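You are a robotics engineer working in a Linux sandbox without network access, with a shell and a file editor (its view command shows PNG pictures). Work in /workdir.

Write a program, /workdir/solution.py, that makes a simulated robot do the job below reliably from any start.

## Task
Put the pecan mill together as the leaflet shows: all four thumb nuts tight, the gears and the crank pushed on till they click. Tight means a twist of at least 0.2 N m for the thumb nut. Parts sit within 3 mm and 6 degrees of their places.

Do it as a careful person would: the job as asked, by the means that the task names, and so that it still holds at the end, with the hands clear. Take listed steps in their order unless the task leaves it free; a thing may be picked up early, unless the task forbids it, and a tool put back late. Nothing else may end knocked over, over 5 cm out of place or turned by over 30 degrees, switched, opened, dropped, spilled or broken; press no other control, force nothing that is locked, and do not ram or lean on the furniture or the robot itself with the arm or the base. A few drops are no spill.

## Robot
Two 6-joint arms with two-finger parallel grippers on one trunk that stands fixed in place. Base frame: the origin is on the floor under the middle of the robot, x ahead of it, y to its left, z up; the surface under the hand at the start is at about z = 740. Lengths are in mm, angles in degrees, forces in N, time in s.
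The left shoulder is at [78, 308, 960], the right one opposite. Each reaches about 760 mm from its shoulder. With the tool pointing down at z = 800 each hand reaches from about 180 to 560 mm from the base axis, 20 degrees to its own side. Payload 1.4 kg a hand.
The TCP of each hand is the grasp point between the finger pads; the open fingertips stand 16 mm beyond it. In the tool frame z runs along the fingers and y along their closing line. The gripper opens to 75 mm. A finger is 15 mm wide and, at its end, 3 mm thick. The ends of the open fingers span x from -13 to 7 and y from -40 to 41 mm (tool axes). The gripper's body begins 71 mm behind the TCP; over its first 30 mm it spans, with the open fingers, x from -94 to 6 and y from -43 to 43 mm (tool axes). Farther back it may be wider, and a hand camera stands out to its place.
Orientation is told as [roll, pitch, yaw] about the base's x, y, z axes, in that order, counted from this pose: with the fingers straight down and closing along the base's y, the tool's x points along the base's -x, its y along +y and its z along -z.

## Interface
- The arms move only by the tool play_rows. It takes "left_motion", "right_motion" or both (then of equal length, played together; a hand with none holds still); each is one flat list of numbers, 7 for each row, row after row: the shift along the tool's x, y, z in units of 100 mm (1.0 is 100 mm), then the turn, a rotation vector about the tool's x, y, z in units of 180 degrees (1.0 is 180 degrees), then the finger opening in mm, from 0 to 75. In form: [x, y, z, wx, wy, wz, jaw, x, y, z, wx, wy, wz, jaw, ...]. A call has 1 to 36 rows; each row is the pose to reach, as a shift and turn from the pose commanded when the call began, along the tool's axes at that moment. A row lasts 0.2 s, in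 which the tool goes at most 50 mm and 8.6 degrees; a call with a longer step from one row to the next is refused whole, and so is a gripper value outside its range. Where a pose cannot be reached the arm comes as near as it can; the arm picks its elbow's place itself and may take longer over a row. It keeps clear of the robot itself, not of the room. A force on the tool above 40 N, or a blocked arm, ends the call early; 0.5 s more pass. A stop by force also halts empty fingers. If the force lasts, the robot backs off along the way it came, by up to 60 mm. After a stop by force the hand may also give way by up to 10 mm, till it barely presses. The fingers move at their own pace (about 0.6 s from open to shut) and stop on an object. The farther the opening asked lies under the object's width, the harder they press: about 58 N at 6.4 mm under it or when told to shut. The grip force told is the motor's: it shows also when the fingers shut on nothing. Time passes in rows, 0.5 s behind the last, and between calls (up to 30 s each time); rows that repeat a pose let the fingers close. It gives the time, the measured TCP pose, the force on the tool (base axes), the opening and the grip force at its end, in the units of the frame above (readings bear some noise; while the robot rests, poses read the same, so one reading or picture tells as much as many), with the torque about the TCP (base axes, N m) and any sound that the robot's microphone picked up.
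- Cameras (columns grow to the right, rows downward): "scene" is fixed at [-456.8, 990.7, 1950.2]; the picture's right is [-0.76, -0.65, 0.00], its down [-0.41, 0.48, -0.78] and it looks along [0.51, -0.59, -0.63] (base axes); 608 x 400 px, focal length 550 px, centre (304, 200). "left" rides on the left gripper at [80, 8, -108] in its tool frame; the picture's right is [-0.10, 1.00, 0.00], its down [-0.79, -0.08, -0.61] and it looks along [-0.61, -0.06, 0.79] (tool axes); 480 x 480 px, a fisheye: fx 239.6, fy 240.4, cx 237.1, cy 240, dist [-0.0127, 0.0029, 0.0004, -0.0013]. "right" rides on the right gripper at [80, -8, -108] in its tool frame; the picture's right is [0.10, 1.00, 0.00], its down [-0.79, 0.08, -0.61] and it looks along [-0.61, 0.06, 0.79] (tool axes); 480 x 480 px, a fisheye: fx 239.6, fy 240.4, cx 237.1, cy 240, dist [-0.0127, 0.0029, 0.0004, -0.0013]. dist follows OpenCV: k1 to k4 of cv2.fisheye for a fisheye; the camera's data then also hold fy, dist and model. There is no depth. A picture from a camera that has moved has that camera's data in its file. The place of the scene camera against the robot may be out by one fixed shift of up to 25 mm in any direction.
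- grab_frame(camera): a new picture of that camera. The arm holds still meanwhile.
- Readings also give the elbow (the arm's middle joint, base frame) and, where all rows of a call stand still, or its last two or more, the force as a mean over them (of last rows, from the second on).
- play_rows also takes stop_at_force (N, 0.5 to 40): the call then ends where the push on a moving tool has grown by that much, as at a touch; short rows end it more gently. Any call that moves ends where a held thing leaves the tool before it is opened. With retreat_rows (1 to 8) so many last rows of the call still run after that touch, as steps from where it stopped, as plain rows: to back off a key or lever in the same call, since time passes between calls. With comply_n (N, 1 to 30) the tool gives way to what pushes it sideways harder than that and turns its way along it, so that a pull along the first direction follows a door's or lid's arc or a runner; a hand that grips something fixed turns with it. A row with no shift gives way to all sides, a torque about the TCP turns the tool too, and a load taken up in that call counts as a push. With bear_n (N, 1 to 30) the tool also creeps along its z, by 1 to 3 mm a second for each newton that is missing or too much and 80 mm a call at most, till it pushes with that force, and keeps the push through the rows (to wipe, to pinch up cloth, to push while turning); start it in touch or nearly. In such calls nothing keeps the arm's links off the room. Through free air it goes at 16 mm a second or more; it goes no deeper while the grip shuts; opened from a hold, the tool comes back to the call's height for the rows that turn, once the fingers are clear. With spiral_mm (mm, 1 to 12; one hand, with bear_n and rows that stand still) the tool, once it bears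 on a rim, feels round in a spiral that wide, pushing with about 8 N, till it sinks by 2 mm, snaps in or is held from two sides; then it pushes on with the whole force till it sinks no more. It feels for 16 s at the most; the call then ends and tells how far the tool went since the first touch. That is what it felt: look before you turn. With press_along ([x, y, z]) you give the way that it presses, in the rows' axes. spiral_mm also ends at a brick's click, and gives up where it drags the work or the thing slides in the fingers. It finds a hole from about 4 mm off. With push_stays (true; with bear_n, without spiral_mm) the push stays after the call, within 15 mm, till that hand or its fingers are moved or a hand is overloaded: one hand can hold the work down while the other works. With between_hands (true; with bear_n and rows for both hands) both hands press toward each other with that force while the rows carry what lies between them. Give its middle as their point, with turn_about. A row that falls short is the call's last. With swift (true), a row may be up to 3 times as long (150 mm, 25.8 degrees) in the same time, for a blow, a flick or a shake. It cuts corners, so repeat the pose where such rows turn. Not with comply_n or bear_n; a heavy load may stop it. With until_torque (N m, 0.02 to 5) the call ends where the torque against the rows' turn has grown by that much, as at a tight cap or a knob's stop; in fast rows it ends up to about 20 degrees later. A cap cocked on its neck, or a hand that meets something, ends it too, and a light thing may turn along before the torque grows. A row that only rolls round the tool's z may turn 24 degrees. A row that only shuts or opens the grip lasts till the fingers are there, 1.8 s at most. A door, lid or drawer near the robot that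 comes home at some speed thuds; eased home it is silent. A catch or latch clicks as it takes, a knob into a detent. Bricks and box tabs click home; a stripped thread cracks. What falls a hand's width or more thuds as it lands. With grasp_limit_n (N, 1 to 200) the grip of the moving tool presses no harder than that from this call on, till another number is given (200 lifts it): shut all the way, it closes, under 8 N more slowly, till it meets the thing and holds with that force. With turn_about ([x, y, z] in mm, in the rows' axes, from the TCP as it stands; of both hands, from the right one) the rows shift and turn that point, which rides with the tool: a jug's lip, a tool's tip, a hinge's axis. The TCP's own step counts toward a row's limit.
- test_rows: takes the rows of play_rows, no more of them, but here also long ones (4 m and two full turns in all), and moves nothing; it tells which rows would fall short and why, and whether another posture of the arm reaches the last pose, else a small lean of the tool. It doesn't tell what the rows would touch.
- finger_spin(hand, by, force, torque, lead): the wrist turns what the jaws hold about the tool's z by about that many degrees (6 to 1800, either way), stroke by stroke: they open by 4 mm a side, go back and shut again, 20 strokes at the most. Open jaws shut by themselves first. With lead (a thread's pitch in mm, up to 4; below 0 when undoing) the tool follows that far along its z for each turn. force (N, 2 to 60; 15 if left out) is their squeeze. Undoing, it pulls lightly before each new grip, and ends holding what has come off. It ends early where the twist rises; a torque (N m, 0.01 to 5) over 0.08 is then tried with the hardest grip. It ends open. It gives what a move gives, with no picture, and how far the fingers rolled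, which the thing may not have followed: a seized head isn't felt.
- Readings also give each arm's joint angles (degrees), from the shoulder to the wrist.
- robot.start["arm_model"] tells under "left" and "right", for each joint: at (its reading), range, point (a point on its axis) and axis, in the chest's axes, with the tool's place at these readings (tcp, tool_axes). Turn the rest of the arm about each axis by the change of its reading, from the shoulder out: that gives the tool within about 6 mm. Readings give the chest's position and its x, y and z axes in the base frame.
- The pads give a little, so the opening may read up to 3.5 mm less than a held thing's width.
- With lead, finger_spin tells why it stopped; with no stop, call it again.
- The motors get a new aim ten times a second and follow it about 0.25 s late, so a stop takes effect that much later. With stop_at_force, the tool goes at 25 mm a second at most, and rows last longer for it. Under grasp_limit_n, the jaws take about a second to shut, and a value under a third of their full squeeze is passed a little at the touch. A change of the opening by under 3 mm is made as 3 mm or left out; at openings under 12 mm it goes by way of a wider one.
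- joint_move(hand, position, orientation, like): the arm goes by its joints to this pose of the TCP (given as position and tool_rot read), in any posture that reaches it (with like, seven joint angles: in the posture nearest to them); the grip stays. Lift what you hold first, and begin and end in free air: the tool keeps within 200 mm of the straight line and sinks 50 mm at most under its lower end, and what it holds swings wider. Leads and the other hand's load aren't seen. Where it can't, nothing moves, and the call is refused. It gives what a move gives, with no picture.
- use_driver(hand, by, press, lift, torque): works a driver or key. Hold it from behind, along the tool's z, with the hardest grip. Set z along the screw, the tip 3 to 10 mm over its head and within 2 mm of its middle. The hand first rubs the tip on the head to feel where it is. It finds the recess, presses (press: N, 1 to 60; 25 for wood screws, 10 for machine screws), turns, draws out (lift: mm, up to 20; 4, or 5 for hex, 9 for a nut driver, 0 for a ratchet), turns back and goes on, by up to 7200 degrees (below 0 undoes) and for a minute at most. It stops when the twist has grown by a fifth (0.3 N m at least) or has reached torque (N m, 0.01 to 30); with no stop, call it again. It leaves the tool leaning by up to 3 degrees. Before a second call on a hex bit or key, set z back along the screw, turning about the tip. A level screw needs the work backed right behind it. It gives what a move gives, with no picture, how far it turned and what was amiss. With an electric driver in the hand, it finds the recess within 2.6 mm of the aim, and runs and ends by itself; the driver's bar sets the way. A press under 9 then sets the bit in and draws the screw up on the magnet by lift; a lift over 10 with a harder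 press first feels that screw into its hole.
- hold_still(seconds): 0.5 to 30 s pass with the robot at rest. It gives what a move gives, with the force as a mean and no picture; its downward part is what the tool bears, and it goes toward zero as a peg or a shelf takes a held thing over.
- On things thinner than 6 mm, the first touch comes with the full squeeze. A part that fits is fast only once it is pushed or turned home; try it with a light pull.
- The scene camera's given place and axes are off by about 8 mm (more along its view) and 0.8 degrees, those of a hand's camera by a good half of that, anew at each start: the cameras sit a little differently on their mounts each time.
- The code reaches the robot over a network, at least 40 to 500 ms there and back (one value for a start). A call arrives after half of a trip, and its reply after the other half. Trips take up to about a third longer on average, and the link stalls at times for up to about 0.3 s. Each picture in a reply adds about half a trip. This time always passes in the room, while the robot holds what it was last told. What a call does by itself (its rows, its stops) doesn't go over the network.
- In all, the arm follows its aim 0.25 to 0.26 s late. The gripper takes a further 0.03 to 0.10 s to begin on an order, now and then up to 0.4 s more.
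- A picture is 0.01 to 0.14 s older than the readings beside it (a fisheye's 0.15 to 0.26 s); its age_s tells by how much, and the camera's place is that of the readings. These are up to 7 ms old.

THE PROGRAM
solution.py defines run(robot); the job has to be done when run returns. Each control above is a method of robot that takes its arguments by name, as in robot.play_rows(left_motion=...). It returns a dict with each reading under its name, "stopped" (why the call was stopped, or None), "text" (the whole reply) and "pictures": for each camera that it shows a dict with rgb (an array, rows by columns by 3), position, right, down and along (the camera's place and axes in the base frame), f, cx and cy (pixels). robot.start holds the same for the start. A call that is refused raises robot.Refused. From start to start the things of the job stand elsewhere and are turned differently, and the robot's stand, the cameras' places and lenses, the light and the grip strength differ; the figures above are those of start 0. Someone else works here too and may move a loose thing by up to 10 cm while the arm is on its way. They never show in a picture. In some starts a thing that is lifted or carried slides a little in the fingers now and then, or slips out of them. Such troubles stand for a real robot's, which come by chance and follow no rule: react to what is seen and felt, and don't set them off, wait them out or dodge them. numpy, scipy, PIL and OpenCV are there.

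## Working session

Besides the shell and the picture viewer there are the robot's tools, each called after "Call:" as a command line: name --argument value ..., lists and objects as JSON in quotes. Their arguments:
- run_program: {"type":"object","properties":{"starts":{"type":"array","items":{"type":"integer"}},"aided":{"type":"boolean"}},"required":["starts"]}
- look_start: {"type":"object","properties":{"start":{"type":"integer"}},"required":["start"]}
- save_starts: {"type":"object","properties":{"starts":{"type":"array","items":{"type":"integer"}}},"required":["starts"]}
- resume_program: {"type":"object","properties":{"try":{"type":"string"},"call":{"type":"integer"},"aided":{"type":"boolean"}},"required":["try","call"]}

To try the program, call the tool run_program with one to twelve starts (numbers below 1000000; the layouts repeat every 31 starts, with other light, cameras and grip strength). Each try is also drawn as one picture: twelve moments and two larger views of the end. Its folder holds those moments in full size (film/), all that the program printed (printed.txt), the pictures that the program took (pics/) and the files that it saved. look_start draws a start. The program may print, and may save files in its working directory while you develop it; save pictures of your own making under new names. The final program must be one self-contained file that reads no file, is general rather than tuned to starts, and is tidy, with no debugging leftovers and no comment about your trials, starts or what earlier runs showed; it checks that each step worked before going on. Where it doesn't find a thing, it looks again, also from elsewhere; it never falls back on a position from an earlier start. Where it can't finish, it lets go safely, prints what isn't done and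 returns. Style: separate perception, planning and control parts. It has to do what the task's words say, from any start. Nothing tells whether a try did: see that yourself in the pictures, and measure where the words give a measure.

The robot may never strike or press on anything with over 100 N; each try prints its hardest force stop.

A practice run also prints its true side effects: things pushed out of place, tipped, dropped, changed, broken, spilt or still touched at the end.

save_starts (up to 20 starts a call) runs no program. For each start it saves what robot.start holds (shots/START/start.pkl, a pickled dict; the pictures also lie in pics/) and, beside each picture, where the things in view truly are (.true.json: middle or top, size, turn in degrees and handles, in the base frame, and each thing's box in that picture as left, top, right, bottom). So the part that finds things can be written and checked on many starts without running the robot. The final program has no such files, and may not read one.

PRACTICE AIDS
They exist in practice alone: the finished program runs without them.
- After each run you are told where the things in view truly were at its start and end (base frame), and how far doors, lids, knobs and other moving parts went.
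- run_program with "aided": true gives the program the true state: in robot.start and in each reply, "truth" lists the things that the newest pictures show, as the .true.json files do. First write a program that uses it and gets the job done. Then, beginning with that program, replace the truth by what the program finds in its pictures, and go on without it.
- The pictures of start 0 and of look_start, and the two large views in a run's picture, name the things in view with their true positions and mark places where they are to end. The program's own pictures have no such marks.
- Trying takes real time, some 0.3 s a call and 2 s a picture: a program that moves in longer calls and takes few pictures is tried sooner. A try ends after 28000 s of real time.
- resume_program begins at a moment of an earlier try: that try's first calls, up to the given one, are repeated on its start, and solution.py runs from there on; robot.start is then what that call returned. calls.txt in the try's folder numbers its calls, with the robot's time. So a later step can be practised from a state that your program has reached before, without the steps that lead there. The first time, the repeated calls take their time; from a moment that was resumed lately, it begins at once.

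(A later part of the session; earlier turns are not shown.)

```bash
cd /workdir; cat src/30_vision.py src/40_arms.py
```

```text
# ---------------------------------------------------------------- perception: pictures and edge fitting

def camera_pose(picture):
    axes = np.column_stack([picture[k] for k in ("right", "down", "along")])
    return pose(picture["position"], Rotation.from_matrix(axes).as_matrix())


def pixel_grid(columns, rows):
    return np.dstack(np.meshgrid(np.arange(columns), np.arange(rows)))


class View:
    """One picture of a hand's fisheye. Points are given in the camera's axes: right, down, along."""

    def __init__(self, picture, arm, width):
        self.rgb = cv2.GaussianBlur(np.asarray(picture["rgb"], np.uint8), (0, 0), 0.7)
        self.focal = np.array([picture["f"], picture["fy"]])
        self.centre = np.array([picture["cx"], picture["cy"]])
        self.dist = picture["dist"]
        self.size = np.array(self.rgb.shape[1::-1])
        self.arm, self.joints = arm, solve(arm.side, camera_pose(picture) @ inv(arm.told_mount))
        self.fingers = hand_shape(round(width))

    @property
    def camera(self):
        return self.arm.tool(self.joints) @ self.arm.mount

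    @property
    def hand(self):
        """The hand as a screen: a shape, its place in the camera's axes, and a margin."""
        return self.fingers, inv(self.arm.mount), 1.5

    @cached_property
    def open_sight(self):
        """The pixels that lie within the lens's circle and are not taken by the hand."""
        mask = cv2.dilate(silhouette(self, *self.hand[:2]), np.ones((7, 7))) == 0
        pixels = pixel_grid(*self.size)
        return mask & self.covers(pixels) & (self.rays(pixels) @ self.arm.mount[2, :3] > 0.2)

    def on_plane(self, pixels, z=TABLE):
        """Where the rays of pixels meet a level plane; far away for rays that do not."""
        camera = self.camera
        rays = self.rays(pixels) @ camera[:3, :3].T
        return camera[:3, 3] + rays * ((z - camera[2, 3]) / np.minimum(rays[..., 2:], -0.02))

    @cached_property
    def _tint(self):
        red, green, blue = np.moveaxis(np.log(np.float32(self.rgb) + 8), 2, 0)
        tint = np.dstack([(red + green + blue) / 3, red - green, blue - green])
        coarse, spots = tint[::4, ::4], self.on_plane(pixel_grid(*self.size)[::4, ::4])
        bench = self.open_sight[::4, ::4] & (abs(spots[..., 0] - 550) < 400) & (abs(spots[..., 1]) < 900)
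        like = bench & (abs(coarse[..., 1] - 0.27) < 0.22) & (coarse[..., 2] < -0.12)
        wood = np.median(coarse[like | (like.sum() < 50)], axis=0)
        for blur in (14, 7):
            weight = np.float32(bench * np.exp(-0.5 * np.sum(((coarse - wood) / (0.35, 0.05, 0.08)) ** 2, axis=2)))[..., None]
            wood = cv2.GaussianBlur(coarse * weight, (0, 0), blur) + 0.02 * wood
            wood /= cv2.GaussianBlur(weight, (0, 0), blur)[..., None] + 0.02
        return np.int8(np.clip(60 * (tint - cv2.resize(wood, tuple(self.size))), -127, 127))

    def tint(self, window):
        """How much lighter, redder and bluer than the bench's wood around it each pixel is (logarithms)."""
        return self._tint[window] / np.float32(60)

    def _stretch(self, angle):
        return np.polyval(list(self.dist[::-1]) + [1], angle * angle)

    def project(self, points):
        off = np.hypot(points[..., 0], points[..., 1]) + 1e-9
        angle = np.minimum(np.arctan2(off, points[..., 2]), 1.5)
        return self.centre + self.focal * points[..., :2] * (angle * self._stretch(angle) / off)[..., None]

    def rays(self, pixels):
        flat = (np.asarray(pixels, float) - self.centre) / self.focal
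        off = np.linalg.norm(flat, axis=-1, keepdims=True) + 1e-9
        angle = off
        for _ in range(4):
            angle = off / self._stretch(angle)
        return np.concatenate([flat / off * np.sin(angle), np.cos(angle)], axis=-1)

    def covers(self, pixels, border=4):
        inside = np.all((pixels > border) & (pixels < self.size - 1 - border), axis=-1)
        return inside & (np.linalg.norm((pixels - self.centre) / self.focal, axis=-1) < 1.05)

    def sample(self, pixels, image=None):
        pixels = np.asarray(pixels, np.float32)
        grid = pixels.reshape(pixels.shape[0], -1, 2)
        image = self.rgb if image is None else image
        values = cv2.remap(image, grid[..., 0], grid[..., 1], cv2.INTER_LINEAR, borderMode=cv2.BORDER_REPLICATE)
        return np.float32(values).reshape(pixels.shape[:-1] + image.shape[2:])


def visible_edges(view, shape, place, screens=()):
    """The edge points of a shape at a place (camera axes) that neither it nor the screens hide."""
    eye = inv(place)[:3, 3]
    points, tangents = shape.outline(eye)
    keep = view.covers(view.project(apply(place, points)))
    keep &= abs(np.sum(unit(points - eye) * tangents, axis=1)) < 0.97
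    keep[keep] = ~shape.hides(points[keep], eye)
    for screen, at, margin in screens:
        there = inv(at)
        keep[keep] = ~screen.hides(apply(there @ place, points[keep]), there[:3, 3], margin)
    return points[keep], tangents[keep]


def edge_geometry(view, place, points, tangents):
    """Pixels of edge points, the edges' normals there, and how a step of the shape moves them along these."""
    seen = apply(place, points)
    pixels = view.project(seen)
    rates = np.stack([(view.project(seen + 0.01 * place[:3, k]) - pixels) / 0.01 for k in range(3)], axis=-1)
    along = unit(np.einsum("nij,nj->ni", rates, tangents))
    normals = np.c_[-along[:, 1], along[:, 0]]
    pull = np.einsum("ni,nij->nj", normals, rates)
    return pixels, normals, np.c_[pull, np.radians(1) * np.cross(points, pull)]


def edge_strength(view, pixels, normals, reach):
    """Colour contrast across each edge point at half-pixel offsets along its normal."""
    offsets = np.arange(-2 * reach - 2, 2 * reach + 3) / 2
    along = np.c_[normals[:, 1], -normals[:, 0]]
    lines = pixels[:, None] + normals[:, None] * offsets[None, :, None]
    colours = sum(view.sample(lines + k * along[:, None]) for k in (-1.5, 0, 1.5)) / 3
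    change = np.linalg.norm(colours[:, 4:] - colours[:, :-4], axis=-1)
    level = np.linalg.norm(colours.mean(axis=1), axis=-1, keepdims=True)
    return offsets[2:-2], change / (0.5 * level + 40)


def find_edges(view, pixels, normals, reach):
    """For each edge point the offsets of the three strongest picture edges near it, and their weights."""
    offsets, strength = edge_strength(view, pixels, normals, reach)
    before, middle, after = strength[:, :-2], strength[:, 1:-1], strength[:, 2:]
    peaks = np.where((middle > before) & (middle >= after), middle, 0.0)
    best = np.argsort(-peaks, axis=1)[:, :3]
    rows = np.arange(len(pixels))[:, None]
    fine = 0.25 * (before - after) / np.minimum(before - 2 * middle + after, -1e-6)
    weight = np.clip((peaks[rows, best] - 0.04) / 0.16, 0, None)
    return offsets[1:-1][best] + np.clip(fine[rows, best], -0.25, 0.25), np.minimum(weight, weight ** 0.3)


Fit = namedtuple("Fit", "place score count info")


def fit_shape(view, shape, guess, doubt, screens=(), reaches=(10, 6, 3, 2), start=None):
    """Moves a shape from a guessed place (camera axes; doubt: its covariance) onto the picture's edges."""
    place = guess if start is None else start
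    prior = np.linalg.inv(doubt)
    for reach in reaches:
        points, tangents = visible_edges(view, shape, place, screens)
        if len(points) < 8:
            return Fit(guess, 0.0, 0, np.zeros((6, 6)))
        pixels, normals, rates = edge_geometry(view, place, points, tangents)
        offsets, weights = find_edges(view, pixels, normals, reach)
        drift, step = pose_step(inv(guess) @ place), np.zeros(6)
        trust = min(1.0, 40 / len(points))
        for width in np.geomspace(0.6 * reach, max(0.5, 0.2 * reach), 6):
            misses = offsets - (rates @ step)[:, None]
            votes = weights * np.exp(-0.5 * (misses / width) ** 2)
            votes /= votes.sum(axis=1, keepdims=True) + 0.2
            scale = trust / (0.6 * width) ** 2
            info = scale * rates.T @ (rates * votes.sum(axis=1)[:, None])
            step += np.linalg.solve(info + prior, scale * rates.T @ (votes * misses).sum(axis=1) - prior @ (drift + step))
        place = place @ step_pose(step)
    misses = offsets - (rates @ step)[:, None]
    score = np.mean(np.max(np.minimum(weights, 1) * np.exp(-0.5 * (misses / 0.8) ** 2), axis=1))
    return Fit(place, score, len(points), info)


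def silhouette(view, shape, place, pieces=None):
    """The part of the picture that a shape, or some pieces of it, cover."""
    mask = np.zeros(tuple(view.size[::-1]), np.uint8)
    for piece in shape.pieces if pieces is None else pieces:
        if len(piece.corners):
            points = apply(place, np.vstack([piece.corners, piece.edges.mean(axis=1)]))
            if points[:, 2].min() > 5:
                cv2.fillConvexPoly(mask, cv2.convexHull(np.round(8 * view.project(points)).astype(np.int32)), 1, shift=3)
    return mask


def swing(view, place, shape, by):
    """The place that a shape has if the camera is turned till it shows so many pixels farther."""
    ray = unit(apply(place, shape.centre))
    aim = view.rays(view.project(ray) + by)
    return pose(rotation=Rotation.from_rotvec(np.cross(ray, aim)).as_matrix()) @ place


def slide_onto(view, shape, place, evidence, reach):
    """Slides a shape across the picture to where it covers the most evidence (1 for it, -1 against it)."""
    mask = silhouette(view, shape, place)
    x, y, w, h = cv2.boundingRect(mask)
    if not w:
        return place, 0.0
    window = cv2.getRectSubPix(evidence, (w + 2 * reach, h + 2 * reach), (x + (w - 1) / 2, y + (h - 1) / 2))
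    _, best, _, at = cv2.minMaxLoc(cv2.matchTemplate(window, np.float32(mask[y:y + h, x:x + w]), cv2.TM_CCORR))
    return swing(view, place, shape, np.array(at) - reach), best


def contrast_maps(rgb):
    """For eight directions, how surely each pixel lies on an edge across that direction."""
    level = 0.5 * np.linalg.norm(rgb, axis=2) + 40
    across, down = [cv2.Sobel(rgb, -1, *axis, scale=0.25) for axis in ((1, 0), (0, 1))]
    xx, xy, yy = [np.sum(a * b, axis=2) / level ** 2 for a, b in ((across, across), (across, down), (down, down))]
    along = [c * c * xx + 2 * c * s * xy + s * s * yy for c, s in circle(1, 0, 8, arc=(0, 180))[:-1, :2]]
    maps = np.sqrt(np.maximum(np.float32(along), 0))
    return [cv2.GaussianBlur(m, (0, 0), 1.0) for m in np.clip((maps - np.roll(maps, 4, axis=0) - 0.02) / 0.15, 0, 1)]


def likely_shifts(view, shape, place, screens, reach, count=3):
    """The places, slid across the picture by up to so many pixels, where a shape's edges meet the most contrast, and how much."""
    points, tangents = visible_edges(view, shape, place, screens)
    if len(points) < 8:
        return [(place, 0.0)]
    every = len(points) // 150 + 1
    pixels, normals, _ = edge_geometry(view, place, points[::every], tangents[::every])
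    pixels = np.round(pixels).astype(int)
    low, span = pixels.min(axis=0), 2 * reach + 1
    maps = contrast_maps(view.sample(pixel_grid(*np.ptp(pixels, axis=0) + span) + low - reach))
    turns = np.round(np.arctan2(normals[:, 1], normals[:, 0]) / np.pi * len(maps)).astype(int) % len(maps)
    sums = sum(maps[k][y:y + span, x:x + span] for k, (x, y) in zip(turns, pixels - low))
    peaks = np.argwhere(sums >= cv2.dilate(sums, np.ones((5, 5))))
    return [(swing(view, place, shape, (x - reach, y - reach)), sums[y, x] / len(pixels))
            for y, x in peaks[np.argsort(-sums[tuple(peaks.T)])[:count]]]


def search_shape(view, shape, guess, doubt, screens, reach):
    """Fits a shape that may show up to so many pixels away from where it is guessed."""
    starts = [place for place, _ in likely_shifts(view, shape, guess, screens, reach, 1 + reach // 8)]
    return max((fit_shape(view, shape, guess, doubt, screens, (4, 3, 2), start) for start in starts), key=lambda fit: fit.score)
# ---------------------------------------------------------------- the arms: kinematics and calibration

SIDES = {"left": 1, "right": -1}
OPEN = 75.0
LIMITS = np.array([[-148, 173], [-88, 118], [2, 175], [-88, 88], [2, 178], [-118, 118]], float)
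UPPER_ARM, FOREARM, FOREARM_BEND, WRIST, TOOL_OUT, TOOL_ASIDE = 264.0, 252.24, np.radians(13.76), 74.0, 166.0, 44.0


def arm_base(side):
    return np.array([60.0, 300.0 * side, 960.0])


def chain(side, joints):
    """For joint angles: the places of shoulder, elbow, wrist bend and wrist centre, and the tool's pose."""
    swing_, shoulder, elbow, bend, wave, roll = np.moveaxis(np.radians(joints), -1, 0)[..., None]
    out = np.cos(swing_) * X - side * np.sin(swing_) * Y

    def lean(angle):
        return out * np.sin(angle) + Z * np.cos(angle)

    pitch = shoulder + elbow + bend
    links = np.cumsum([arm_base(side) + 20 * out, UPPER_ARM * lean(shoulder),
                       FOREARM * lean(shoulder + elbow - FOREARM_BEND), WRIST * lean(pitch)], axis=0)
    z = lean(pitch) * np.sin(wave) - side * np.cross(Z, out) * np.cos(wave)
    x = lean(pitch + np.pi / 2)
    x = x * np.cos(roll) - side * np.cross(z, x) * np.sin(roll)
    tool = np.zeros(x.shape[:-1] + (4, 4))
    tool[..., :3, :] = np.stack([x, np.cross(z, x), z, links[3] + TOOL_OUT * z + TOOL_ASIDE * x], axis=-1)
    tool[..., 3, 3] = 1
    return np.moveaxis(links, 0, -2), tool


def solve(side, tool):
    """Joint angles for tool poses; not a number where the arm is too short."""
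    x, z = tool[..., :3, 0], tool[..., :3, 2]
    wrist = tool[..., :3, 3] - TOOL_OUT * z - TOOL_ASIDE * x - arm_base(side)
    out = unit(wrist * (1, 1, 0))
    pitch = np.arctan2(np.sum(z * out, -1), z[..., 2]) % (2 * np.pi)
    wave = np.arccos(np.clip(-side * np.sum(z * np.cross(Z, out), -1), -1, 1))
    u, v = np.sum(wrist * out, -1) - 20 - WRIST * np.sin(pitch), wrist[..., 2] - WRIST * np.cos(pitch)
    cosine = (u * u + v * v - UPPER_ARM ** 2 - FOREARM ** 2) / (2 * UPPER_ARM * FOREARM)
    fold = np.arccos(np.where(abs(cosine) <= 1, cosine, np.nan))
    shoulder = np.arctan2(u, v) - np.arctan2(FOREARM * np.sin(fold), UPPER_ARM + FOREARM * np.cos(fold))
    elbow = fold + FOREARM_BEND
    x0 = out * np.cos(pitch)[..., None] - Z * np.sin(pitch)[..., None]
    roll = np.arctan2(np.sum(np.cross(x0, x) * z, -1), np.sum(x0 * x, -1))
    swing_ = np.arctan2(-side * out[..., 1], out[..., 0])
    return np.degrees(np.stack([swing_, shoulder, elbow, pitch - shoulder - elbow, wave, -side * roll], axis=-1))


def leeway(joints):
    """Degrees left to the nearest joint limit or to the stretched elbow."""
    room = np.minimum(joints - LIMITS[:, 0], LIMITS[:, 1] - joints)
    room[..., 2] = np.minimum(room[..., 2], (joints[..., 2] - 18) / 2)
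    return np.nan_to_num(room.min(axis=-1), nan=-99.0)


def jacobian(side, joints):
    """Shift (m) and turn (rad) of the tool, in base axes, for each radian of each joint."""
    tools = chain(side, joints + np.vstack([np.zeros(6), 0.01 * np.eye(6)]))[1]
    turns = Rotation.from_matrix(tools[1:, :3, :3] @ tools[0, :3, :3].T).as_rotvec()
    return np.c_[(tools[1:, :3, 3] - tools[0, :3, 3]) / 1000, turns].T / np.radians(0.01)


class Arm:
    """Where a hand truly is for given readings. Its errors: joint offsets, two sags and a step of the tool."""

    EXPECTED = np.r_[0, -0.3, -1.6, 0, 0, 0, 0.25, 1.4, np.zeros(6)]
    DOUBT = np.r_[1.5, 1.5, 1.5, 2.5, 2.5, 2.5, 0.15, 0.5, 1.0, 0.7, 1.0, 0.2, 0.2, 0.3]

    def __init__(self, side, mount):
        self.side, self.errors = side, self.EXPECTED.copy()
        self.told_mount = self.mount = mount

    @staticmethod
    def _offsets(joints, errors):
        angles = np.radians(np.cumsum(joints[..., 1:4], axis=-1))
        fore = np.sin(angles[..., 1] - FOREARM_BEND) + 0.5 * np.sin(angles[..., 2]) * np.sin(np.radians(joints[..., 4]))
        offsets = np.zeros(joints.shape) + errors[:6]
        offsets[..., 1] += errors[6] * (1.5 * np.sin(angles[..., 0]) + fore)
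        offsets[..., 2] += errors[7] * fore
        return offsets

    def tool(self, joints, errors=None):
        errors = self.errors if errors is None else errors
        return chain(self.side, joints + self._offsets(joints, errors))[1] @ step_pose(errors[8:])

    def joints(self, tool):
        true = solve(self.side, tool @ inv(step_pose(self.errors[8:])))
        return true - self._offsets(true - self._offsets(true, self.errors), self.errors)


def camera_doubt(place, millimetres, degrees):
    """The doubt about a thing's place, in its own axes, that comes from a doubt about the camera's."""
    carry = adjoint(inv(place))
    return carry @ spread(*[millimetres] * 3, *[degrees] * 3) @ carry.T


def bench_doubt(place, sideways, upward, yaw, tilt=0.3):
    """The doubt, in its own axes, about the place of a thing that lies on the bench."""
    carry = adjoint(pose(rotation=place[:3, :3].T))
    return carry @ spread(sideways, sideways, upward, tilt, tilt, yaw) @ carry.T


def fit_noise(fit):
    """The doubt that a fit leaves, in the thing's axes: a thing's size tells its distance only roughly."""
    ray = inv(fit.place)[:3, 3]
    noise = inv(fit.info + 1e-4 * np.eye(6)) + camera_doubt(fit.place, 0.7, 0.2)
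    noise[:3, :3] += np.outer(ray, ray) * (0.012 if fit.count > 300 else 0.04) ** 2
    return noise


def merge(place, doubt, measures):
    """The likeliest place for a guess and for measured places, each with its doubt; outliers count less."""
    steps = np.array([pose_step(inv(place) @ seen) for seen, _ in measures])
    weights, step = inv(np.array([noise for _, noise in measures])), np.zeros(6)
    for slack in (1e4, 100, 20, 10):
        counted = weights / (1 + np.einsum("ni,nij,nj->n", steps - step, weights, steps - step) / slack)[:, None, None]
        step = np.linalg.solve(inv(doubt) + counted.sum(axis=0), np.einsum("nij,nj->i", counted, steps))
    return place @ step_pose(step)


class Landmark:
    """A thing at rest on the bench. Sightings may still shift it and turn it about the upright."""

    def __init__(self, place, height_doubt=0.3):
        self.first, self.step, self.doubt = place, np.zeros(4), np.array([40, 40, height_doubt, 15])

    def moved(self, step):
        return pose(self.first[:3, 3] + step[:3], turn(Z, step[3]) @ self.first[:3, :3])

    @property
    def place(self):
        return self.moved(self.step)


Sighting = namedtuple("Sighting", "arm joints landmark place weight")


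class Calibration:
    """Fits both arms' errors and the landmarks' places to all sightings so far."""

    def __init__(self, arms):
        self.arms, self.sightings = list(arms), []
        self.doubts = {arm: spread(*Arm.DOUBT) for arm in arms}

    def add(self, view, landmark, fit):
        self.sightings.append(Sighting(view.arm, view.joints, landmark, fit.place, inv(fit_noise(fit))))

    def forget(self, landmark):
        self.sightings = [s for s in self.sightings if s.landmark is not landmark]

    @staticmethod
    def _cameras(arm, joints):
        """A camera's poses for the arm's errors as they are, and with each of them a little greater."""
        trials = arm.errors + 0.01 * np.eye(len(arm.errors) + 1)[:, 1:]
        return np.array([arm.tool(joints, errors) for errors in trials]) @ arm.mount

    def solve(self, rounds=2):
        marks = list(dict.fromkeys(s.landmark for s in self.sightings))
        size = len(Arm.DOUBT)
        firm = np.concatenate([Arm.DOUBT] * 2 + [mark.doubt for mark in marks]) ** -2.0
        for _ in range(rounds):
            drift = np.concatenate([arm.errors - Arm.EXPECTED for arm in self.arms] + [mark.step for mark in marks])
            normal, pull = np.diag(firm), -firm * drift
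            places = np.array([[mark.moved(mark.step + d) for d in 0.01 * np.eye(5)[:, 1:]] for mark in marks])
            for k, arm in enumerate(self.arms):
                seen = [s for s in self.sightings if s.arm is arm]
                if not seen:
                    continue
                which = np.array([marks.index(s.landmark) for s in seen])
                cameras = self._cameras(arm, np.array([s.joints for s in seen])) @ np.array([s.place for s in seen])
                there = inv(places[which]).swapaxes(0, 1)
                misses = pose_step(np.concatenate([there[0] @ cameras, there[1:] @ cameras[0]]))
                rates = ((misses[0] - misses[1:]) / 0.01).swapaxes(0, 1)
                for s, index, miss, rate in zip(seen, which, misses[0], rates):
                    columns = np.r_[k * size:(k + 1) * size, 2 * size + 4 * index + np.arange(4)]
                    weighed = rate @ s.weight / (1 + miss @ s.weight @ miss / 10)
                    normal[np.ix_(columns, columns)] += weighed @ rate.T
                    pull[columns] += weighed @ miss
            doubt = inv(normal)
            step = doubt @ pull
            for k, arm in enumerate(self.arms):
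                own = slice(k * size, (k + 1) * size)
                arm.errors, self.doubts[arm] = arm.errors + step[own], doubt[own, own]
            for mark, change in zip(marks, step[2 * size:].reshape(-1, 4)):
                mark.step = mark.step + change

    def doubt(self, view, place):
        """The doubt, in its own axes, about where a thing at a known place shows in a picture."""
        seen = inv(self._cameras(view.arm, view.joints)) @ place
        rates = pose_step(inv(seen[0]) @ seen[1:]) / 0.01
        return rates.T @ self.doubts[view.arm] @ rates + camera_doubt(seen[0], 0.8, 0.3)
```

```bash
cd /workdir; cat src/42_bench.py src/43_finder.py src/44_sights.py
```

```text
# ---------------------------------------------------------------- perception: the mill and the parts on the bench

def fit_mount(view):
    """Finds how a camera sits on its hand, from a picture of the open fingers."""
    told = inv(view.arm.told_mount)
    doubt = camera_doubt(told, 6, 0.35)
    return max((fit_shape(view, view.fingers, told, doubt, (), (14, 10, 6, 3, 2, 2), shift(z=z) @ told) for z in (-10, 0, 10)),
               key=lambda fit: fit.score)


def redness(view):
    red, green, _ = np.moveaxis(np.float32(view.rgb), 2, 0)
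    return np.clip(((red - green) / (red + green + 12) - 0.25) * 10, -1, 1) * view.open_sight


def bench_grid(pitch, z=TABLE, low=(100, -720), high=(900, 720)):
    return np.stack(np.meshgrid(np.arange(low[0], high[0], pitch), np.arange(low[1], high[1], pitch), z, indexing="ij"), -1)


def spot_mill(views):
    """The spot on the bench above which all pictures show the most red, and how surely they do."""
    grid = bench_grid(12, TABLE + np.array([30, 70, 110]))
    votes = sum(view.sample(view.project(apply(inv(view.camera), grid)), redness(view)) for view in views)
    votes = cv2.GaussianBlur(votes.mean(axis=2) / len(views), (0, 0), 3)
    best = np.unravel_index(votes.argmax(), votes.shape)
    return grid[best][0] * (1, 1, 0) + TABLE * Z, votes[best]


def upright(place, z=TABLE):
    return flat_pose(*place[:2, 3], yaw_of(place), z)


def outline_mill(views, spot):
    """The frame's place at which its outline covers the red of the pictures best, but for a half turn."""
    evidence = [redness(view) for view in views]

    def judge(place):
        slid = [slide_onto(view, FRAME, inv(view.camera) @ place, red, 36) for view, red in zip(views, evidence)]
        moved = np.median([(view.camera @ seen)[:3, 3] for view, (seen, _) in zip(views, slid)], axis=0)
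        return sum(cover for _, cover in slid), flat_pose(*moved[:2], yaw_of(place), TABLE)

    place = pose(spot)
    for turns in (range(0, 180, 15), (-8, -4, 0, 4, 8)):
        place = max((judge(place @ spin(Z, a)) for a in turns), key=lambda found: found[0])[1]
    return place


def fit_mill(view, place, doubt, screens=(), search=True):
    """Fits the frame in one picture, near a place on the bench."""
    guess, screens = inv(view.camera) @ place, [view.hand, *screens]
    best = fit_shape(view, FRAME, guess, doubt, screens, (6, 4, 3, 2))
    for roll in (0, -4, 4) if search else ():
        if best.score < 0.55:
            start = slide_onto(view, FRAME, pose(rotation=turn(guess[:3, 3], roll)) @ guess, redness(view), 40)[0]
            best = max(best, fit_shape(view, FRAME, guess, doubt, screens, (12, 8, 5, 3, 2, 2), start), key=lambda f: f.score)
    return best


def find_mill(views, spot, calibration):
    """The frame as a landmark; its sightings calibrate the arms. None if the pictures do not show it."""
    rough, doubt = outline_mill(views, spot), spread(25, 25, 25, 5, 5, 6)
    trials = [[fit_mill(view, rough @ spin(Z, a), doubt) for view in views] for a in (0, 180)]
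    fits = max(trials, key=lambda fits: sum(fit.score ** 2 for fit in fits))
    good = [(view, fit) for view, fit in zip(views, fits) if fit.score > 0.4]
    if len(good) < 3:
        return None
    mill = Landmark(upright(good[0][0].camera @ good[0][1].place))
    for view, fit in good:
        calibration.add(view, mill, fit)
    calibration.solve(5)
    return mill
# ---------------------------------------------------------------- perception: finding parts

PAINTS = ("grey", "silver", "black", "white", "blue", "brass", "brown", "wooden")
LAYERS = np.array([4.0, 13.0, 22.0, 31.0, 42.0])
CELL = 4.0


def ramp(value, zero, one):
    return np.clip((value - zero) / (one - zero), 0, 1)


def paint_maps(view, window=np.s_[:, :]):
    """For each pixel and each of the paints, how well they agree: from 0 to 255."""
    light, red, blue = cv2.split(view.tint(window))
    rgb = np.float32(view.rgb[window]) + 8
    bluish = np.maximum(ramp(blue, 0.4, 0.55), ramp(rgb[..., 2] / rgb[..., 0], 1.1, 1.3) * ramp(red, -0.15, -0.25))
    grey = ramp(blue, 0.05, 0.15) * ramp(blue, 0.55, 0.42) * ramp(red, -0.01, -0.08)
    black = np.maximum(grey * ramp(light, 0.0, -0.35), ramp(light, -0.7, -1.1) * ramp(blue, -0.3, -0.1) * ramp(red, 0.25, 0.1))
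    white = ramp(blue, 0.02, 0.11) * (1 - bluish) * ramp(red, 0.01, -0.05) * ramp(light, -0.7, -0.25)
    brown = ramp(red + 0.55 * blue, 0.02, 0.06) * ramp(light, -0.05, -0.2) * ramp(red, 0.35, 0.25) * ramp(blue, -0.2, -0.08)
    wooden = ramp(abs(light), 0.12, 0.35) * ramp(blue, 0.13, 0.06) * ramp(blue, -0.6, -0.4) * ramp(red, 0.4, 0.3)
    return np.uint8(255 * np.dstack([grey, grey, black, white, bluish, ramp(blue, -0.3, -0.55), brown, wooden]))


def sight_lines(view, screens, rim=0):
    """The pixels that are taken neither by the hand nor by the screens (shapes with their places on the bench)."""
    mask, there = np.zeros_like(view.open_sight, np.uint8), inv(view.camera)
    for shape, place in screens:
        mask |= silhouette(view, shape, there @ place)
    return view.open_sight & (cv2.dilate(mask, np.ones((2 * rim + 1,) * 2)) == 0)


@lru_cache(maxsize=None)
def stencils(kind, rest):
    """For each turn of a lying part, weights on the cells round it: for its paints inside it, against them beside it."""
    place, period = kind.rests[rest]
    half = int(np.hypot(*apply(place, kind.shape.corners)[:, :2].T).max() / CELL) + 5
    grid = np.stack(np.meshgrid(*[CELL * np.arange(-half, half + 1)] * 2, LAYERS, indexing="ij"), axis=-1)
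    coats = {paint: Shape([Piece(p.corners) for p in kind.shape.pieces if p.paint == paint])
             for paint in {p.paint for p in kind.shape.pieces} - {None}}
    found = {}
    for yaw in np.arange(0, max(period, 1), 15 if half < 22 else 10):
        points = apply(inv(spin(Z, yaw) @ place), grid.reshape(-1, 3))
        found[yaw] = []
        for paint, coat in coats.items():
            depth = coat.depth(points).reshape(grid.shape[:-1])
            inside = ramp(depth, 1.5, -1.5)
            beside = (depth.min(axis=2, keepdims=True) > 7) & (depth < 15) & inside.any(axis=(0, 1))
            weights = (inside / inside.sum() - beside / beside.sum()) / len(coats)
            found[yaw] += [(PAINTS.index(paint), layer, np.float32(weights[..., layer]))
                           for layer in range(len(LAYERS)) if weights[..., layer].any()]
    return found


Guess = namedtuple("Guess", "score kind place usual")


class PaintVotes:
    """For cells above a stretch of the bench, the share of the pictures that show each paint there."""

    def __init__(self, views, screens, low=(100, -720), high=(900, 720)):
        self.grid = bench_grid(CELL, TABLE + LAYERS, low, high).astype(np.float32)
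        votes, seen = np.zeros(self.grid.shape[:-1] + (len(PAINTS),), np.float32), np.float32(0.02)
        for view in views:
            points = apply(np.float32(inv(view.camera)), self.grid)
            pixels = view.project(points)
            weight = view.sample(pixels, np.uint8(sight_lines(view, screens)))
            weight *= (250 / np.linalg.norm(points, axis=-1)) ** 4
            votes += weight[..., None] * view.sample(pixels, paint_maps(view))
            seen = seen + weight
        self.shares = np.ascontiguousarray((votes / (255 * seen[..., None])).transpose(3, 2, 0, 1))

    def guesses(self, kind, count):
        """The likeliest spots for a kind of part; for each the ways that it may lie there, the best first."""
        ways = [(rest, yaw) for rest in range(len(kind.rests)) for yaw in stencils(kind, rest)]
        scores = np.array([sum(cv2.filter2D(self.shares[paint, layer], -1, weights)
                               for paint, layer, weights in stencils(kind, rest)[yaw]) for rest, yaw in ways])
        best = scores.max(axis=0)
        peaks = np.argwhere((best >= cv2.dilate(best, np.ones((9, 9)))) & (best > 0.1))
        for i, j in peaks[np.argsort(-best[tuple(peaks.T)])[:count]]:
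            near = np.s_[max(i - 4, 0):i + 5, max(j - 4, 0):j + 5]
            spots = self.grid[near][:, :, 0, :2].reshape(-1, 2)
            guesses = [Guess(score[near].max(), kind, flat_pose(*spots[score[near].argmax()], yaw, TABLE) @ kind.rests[rest].place,
                             rest == 0)
                       for (rest, yaw), score in zip(ways, scores)]
            yield sorted((g for g in guesses if g.score > 0.6 * best[i, j]), key=lambda g: -g.score)


def screens_for(view, things):
    there = inv(view.camera)
    return [view.hand] + [(shape, there @ place, 1.0) for shape, place in things]


def near_things(things, spot, reach=170):
    return [(shape, place) for shape, place in things if np.linalg.norm(apply(place, shape.centre) - spot) < shape.radius + reach]


def best_views(views, shape, place, things, count):
    """The pictures that show a thing the largest and least hidden."""
    points = apply(place, shape.centre + 0.6 * (shape.corners[::len(shape.corners) // 8] - shape.centre))
    rated = []
    for view in views:
        camera = view.camera
        clear = view.sample(view.project(apply(inv(camera), points)), np.uint8(view.open_sight))[:] > 0
        for screen, at in things:
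            clear &= ~screen.hides(apply(inv(at), points), apply(inv(at), camera[:3, 3]), 3.0)
        rated.append(clear.mean() ** 2 / np.linalg.norm(camera[:3, 3] - points.mean(axis=0)))
    return [views[k] for k in np.argsort(rated)[::-1][:count] if rated[k] > 1 / 900]


def paint_match(view, shape, place, screens):
    """By how much more a shape's paints show within its outline than round it."""
    whole = silhouette(view, shape, place)
    window = cv2.dilate(whole, np.ones((13, 13)))
    x, y, w, h = cv2.boundingRect(window)
    crop, sight = np.s_[y:y + h, x:x + w], view.open_sight.copy()
    for screen, at, _ in screens[1:]:
        sight &= (silhouette(view, screen, at) == 0) | (at[2, 3] > place[2, 3])
    around = (window > cv2.dilate(whole, np.ones((5, 5))))[crop] & sight[crop]
    if not around.any():
        return 0.0
    maps, matches = paint_maps(view, crop) / 255, []
    for paint in {p.paint for p in shape.pieces} - {None}:
        within = (silhouette(view, shape, place, [p for p in shape.pieces if p.paint == paint]) & sight)[crop] > 0
        if within.any():
            shown = maps[..., PAINTS.index(paint)]
            matches.append(shown[within].mean() - shown[around].mean())
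    return np.mean(matches or [0.0])


Find = namedtuple("Find", "score kind place sightings")


def measure(kind, start, views, screens, calibration):
    """Fits a lying part in several pictures at once, and rates how well it matches them: above 1 is a match."""
    shape, place = kind.shape, start
    doubts = [calibration.doubt(view, start) for view in views]
    for reach, sideways, yaw in ((9, 6, 6), (4, 1.5, 1.5)):
        loose = bench_doubt(place, sideways, min(sideways, kind.lift), yaw)
        fits = [search_shape(view, shape, inv(view.camera) @ place, doubt + loose, hidden, reach)
                for view, doubt, hidden in zip(views, doubts, screens)]
        measures = [(view.camera @ fit.place, (fit_noise(fit) + doubt) / (fit.score + 0.01) ** 2)
                    for view, fit, doubt in zip(views, fits, doubts)]
        place = merge(start, bench_doubt(start, 20, kind.lift, 20, 0.02), measures)
        if np.mean(sorted(fit.score for fit in fits)[-3:]) < 0.55 * kind.pass_mark:
            return Find(0.0, kind, start, [])
    best = sorted(zip(views, fits, screens), key=lambda seen: -seen[1].score)[:3]
    score = np.mean([fit.score + 0.3 * paint_match(view, shape, fit.place, hidden) for view, fit, hidden in best])
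    return Find(score / kind.pass_mark, kind, place, list(zip(views, fits)))


def examine(guesses, views, things, calibration):
    """Tries the ways that a part may lie at a spot against the edges in the best pictures."""
    kind, spot = guesses[0].kind, guesses[0].place
    things = near_things(things, spot[:3, 3])
    views = best_views(views, kind.shape, spot, things, 5)
    if len(views) < 2:
        return Find(0.0, kind, spot, [])
    screens = [screens_for(view, things) for view in views]

    def promise(guess):
        return 0.5 * guess.score + 0.05 * guess.usual + np.mean([
            likely_shifts(view, kind.shape, inv(view.camera) @ guess.place, hidden, 9, 1)[0][1]
            for view, hidden in zip(views[:3], screens)])

    rivals, finds = sorted(guesses[:24], key=promise, reverse=True) if len(guesses) > 1 else guesses, []
    while rivals and len(finds) < 3 and (not finds or finds[0][0].score > 0):
        finds.append((measure(kind, rivals[0].place, views, screens, calibration), rivals[0]))
        rivals = [g for g in rivals if gap(g.place, finds[-1][1].place @ kind.turns)[1].min() > 40]
    return max(finds, key=lambda tried: tried[0].score * (1 + 0.04 * tried[1].usual))[0]


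def overlaps(kind, place, things):
    core = apply(place, kind.shape.centre + 0.7 * (kind.balls[:, :3] - kind.shape.centre))
    return any(np.mean(shape.depth(apply(inv(at), core)) < 7) > 0.3 for shape, at in near_things(things, place[:3, 3], 60))


def find_parts(kind, count, votes, views, things, calibration):
    """Up to so many matches or near matches for a kind of part, apart from the things that are known."""
    finds = []
    for guesses in votes.guesses(kind, 8 + 4 * count):
        taken = things + [(kind.shape, find.place) for find in finds if find.score > 1.08]
        if len(taken) == len(things) + count:
            break
        if not overlaps(kind, guesses[0].place, taken):
            finds.append(examine(guesses, views, taken, calibration))
    chosen = []
    for find in sorted(finds, key=lambda find: -find.score):
        if find.score > 0.75 and not overlaps(kind, find.place, things + [(kind.shape, other.place) for other in chosen]):
            chosen.append(find)
    return chosen[:count]


def bare_share(views, screens):
    """For each cell of the bench, the share of the pictures that show nothing there but wood or the screens."""
    grid = bench_grid(CELL)[:, :, 0]
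    votes = seen = 0.1
    for view in views:
        light, red, blue = cv2.split(view.tint(np.s_[:, :]))
        rough = cv2.morphologyEx(light, cv2.MORPH_GRADIENT, np.ones((3, 3)))
        bare = ramp(rough, 0.22, 0.12) * ramp(abs(blue + 0.05), 0.2, 0.13) * ramp(abs(red + 0.5 * blue), 0.07, 0.04)
        points = apply(inv(view.camera), grid)
        pixels = view.project(points)
        weight = view.sample(pixels, np.uint8(sight_lines(view, screens, 5))) * np.minimum(1, 330 / np.linalg.norm(points, axis=-1)) ** 4
        votes, seen = votes + weight * view.sample(pixels, cv2.erode(bare, np.ones((3, 3)))), seen + weight
    return votes / seen
# ---------------------------------------------------------------- perception: taking stock, and close looks

def take_stock(views, wanted, bench, calibration, around=None):
    """Looks for so many parts of each kind, all over the bench or round a spot.

    Returns the finds, and the spots at which something nearly matched.
    """
    things = bench.things() + [(CHEST, np.eye(4))]
    window = () if around is None else (around[:2] - 220, around[:2] + 220)
    votes, found, doubtful = PaintVotes(views, [things[0], things[-1]], *window), [], []
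    for kind, count in wanted.items():
        finds = find_parts(kind, count, votes, views, things, calibration)
        sure = [find for find in finds if find.score > 1]
        found, things = found + sure, things + [(kind.shape, find.place) for find in sure]
        doubtful += [find.place[:3, 3] for find in finds if find.score <= 1]
    return found, doubtful


def settle(finds, calibration):
    """Calibrates the arms on found parts as well, and gives the places that follow."""
    marks = [Landmark(find.place, find.kind.lift) for find in finds]
    for mark, find in zip(marks, finds):
        for view, fit in find.sightings:
            if fit.score > 0.45:
                calibration.add(view, mark, fit)
    calibration.solve(3)
    return [mark.place for mark in marks]


def least_seen(views, bench, count, around=None):
    """The free spots within reach, or round a spot, that the pictures show the worst."""
    grid, things = bench_grid(CELL, TABLE + 10)[:, :, 0], bench.things() + [(CHEST, np.eye(4))]
    seen = 0.0
    for view in views:
        points = apply(inv(view.camera), grid)
        seen = seen + view.sample(view.project(points), np.uint8(sight_lines(view, things))) / np.linalg.norm(points, axis=-1) ** 4
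    near = np.min([np.linalg.norm(CELLS - arm_base(side)[:2], axis=-1) for side in SIGNS], axis=0) < 750
    near &= around is None or np.linalg.norm(CELLS - around[:2], axis=-1) < 170
    taken = np.any([footprint(thing) for thing in things[:-1]], axis=0)
    free = near & (distance_transform_edt(~bench.top) < 120 / CELL) & (distance_transform_edt(~taken) > 12 / CELL)
    seen = np.where(free & (bench.clutter[0][0].depth(grid.reshape(-1, 3) + 40 * Z).reshape(free.shape) > 0), seen, np.inf)
    for _ in range(count):
        spot = grid[np.unravel_index(seen.argmin(), seen.shape)]
        seen = np.where(np.linalg.norm(grid - spot, axis=-1) < 130, np.inf, seen)
        yield spot


def sight_part(view, kind, place, things, doubt):
    """Where a part is, near a place, by one picture from close by; and how well it matches: above 1 is a match."""
    screens = screens_for(view, near_things(things, place[:3, 3]))
    fit = search_shape(view, kind.shape, inv(view.camera) @ place, doubt, screens, 24)
    score = (fit.score + 0.3 * paint_match(view, kind.shape, fit.place, screens)) / kind.pass_mark
    note(view, f"{kind.name} {score:.2f} {fit.count}", (kind.shape, fit.place, screens))  #D
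    return view.camera @ fit.place, score


def sight_held(view, kind, tool, doubt, usual):
    """The hand's pose in the axes of the part that it holds, its match, and whether the part has slid in the fingers.

    The doubt says how far the given pose may be out along the camera's line of sight, and in its lean.
    """
    guess, carry, screens = inv(tool @ view.arm.mount), adjoint(tool @ spin(Y, -36)), [view.hand]
    reaches, doubt = (4, 3, 2) if kind.shape.radius < 30 else (10, 6, 3, 2), min(doubt, 1)
    best = kept = fit_shape(view, kind.shape, guess, carry @ spread(2, 0.5, 1.4 * doubt, 1.5, 3 * doubt, 1.5) @ carry.T, screens, reaches)
    for angle in (0, 12, -12, 24, -24, 36, -36) if kept.score < 0.85 * usual else ():
        turned = inv(view.arm.mount) @ spin(Y, angle) @ inv(tool)
        slid = search_shape(view, kind.shape, turned, carry @ spread(6, 0.6, 6, 2, 6, 2) @ carry.T, screens, 20)
        best = max(best, slid._replace(score=slid.score - 0.08 - abs(angle) / 600), key=lambda fit: fit.score)
    return inv(view.arm.mount @ best.place), best.score, best is not kept


def sight_grip(view, kind, grip, tool, fingers, things):
    """The pose of another hand, which stands at a tool pose, in the axes of the part that it holds; and its match."""
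    doubt = adjoint(grip) @ spread(5, 1, 5, 1.5, 5, 1.5) @ adjoint(grip).T
    seen, match = max((sight_part(view, kind, tool @ spin(Y, angle) @ inv(grip), things + [(fingers, tool)], doubt)
                       for angle in (0, 7, -7, 14, -14)), key=lambda sight: sight[1])
    return inv(seen) @ tool, match


FRAME_WITH_HOPPER = Shape(frame_pieces() + [piece.moved(shift(z=TOP)) for piece in hopper_pieces()], 4.0)


def sight_mill(view, bench, calibration, held=(), sideways=3.0, yaw=1.0):
    """Where the mill stands by one picture from close by, and how well it matches."""
    shape = FRAME_WITH_HOPPER if HOPPER_SEAT in bench.seated else FRAME
    screens = screens_for(view, near_things(bench.things(HOPPER_SEAT)[1:], bench.mill[:3, 3]) + list(held))
    guess, doubt = inv(view.camera) @ bench.mill, calibration.doubt(view, bench.mill) + bench_doubt(bench.mill, sideways, 0.5, yaw)
    fit = fit_shape(view, shape, guess, doubt, screens, (8, 5, 3, 2, 2))
    for angle in (0, -4 * yaw, 4 * yaw):
        if fit.score < 0.55:
            start = likely_shifts(view, shape, guess @ spin(Z, angle), screens, 36, 1)[0][0]
            fit = max(fit, fit_shape(view, shape, guess, 4 * doubt, screens, (10, 6, 3, 2, 2), start), key=lambda f: f.score)
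    note(view, f"mill {fit.score:.2f} {fit.count}", (shape, fit.place, screens), *[(s, inv(view.camera) @ p, [view.hand]) for s, p in held])  #D
    return view.camera @ fit.place, fit.score
```

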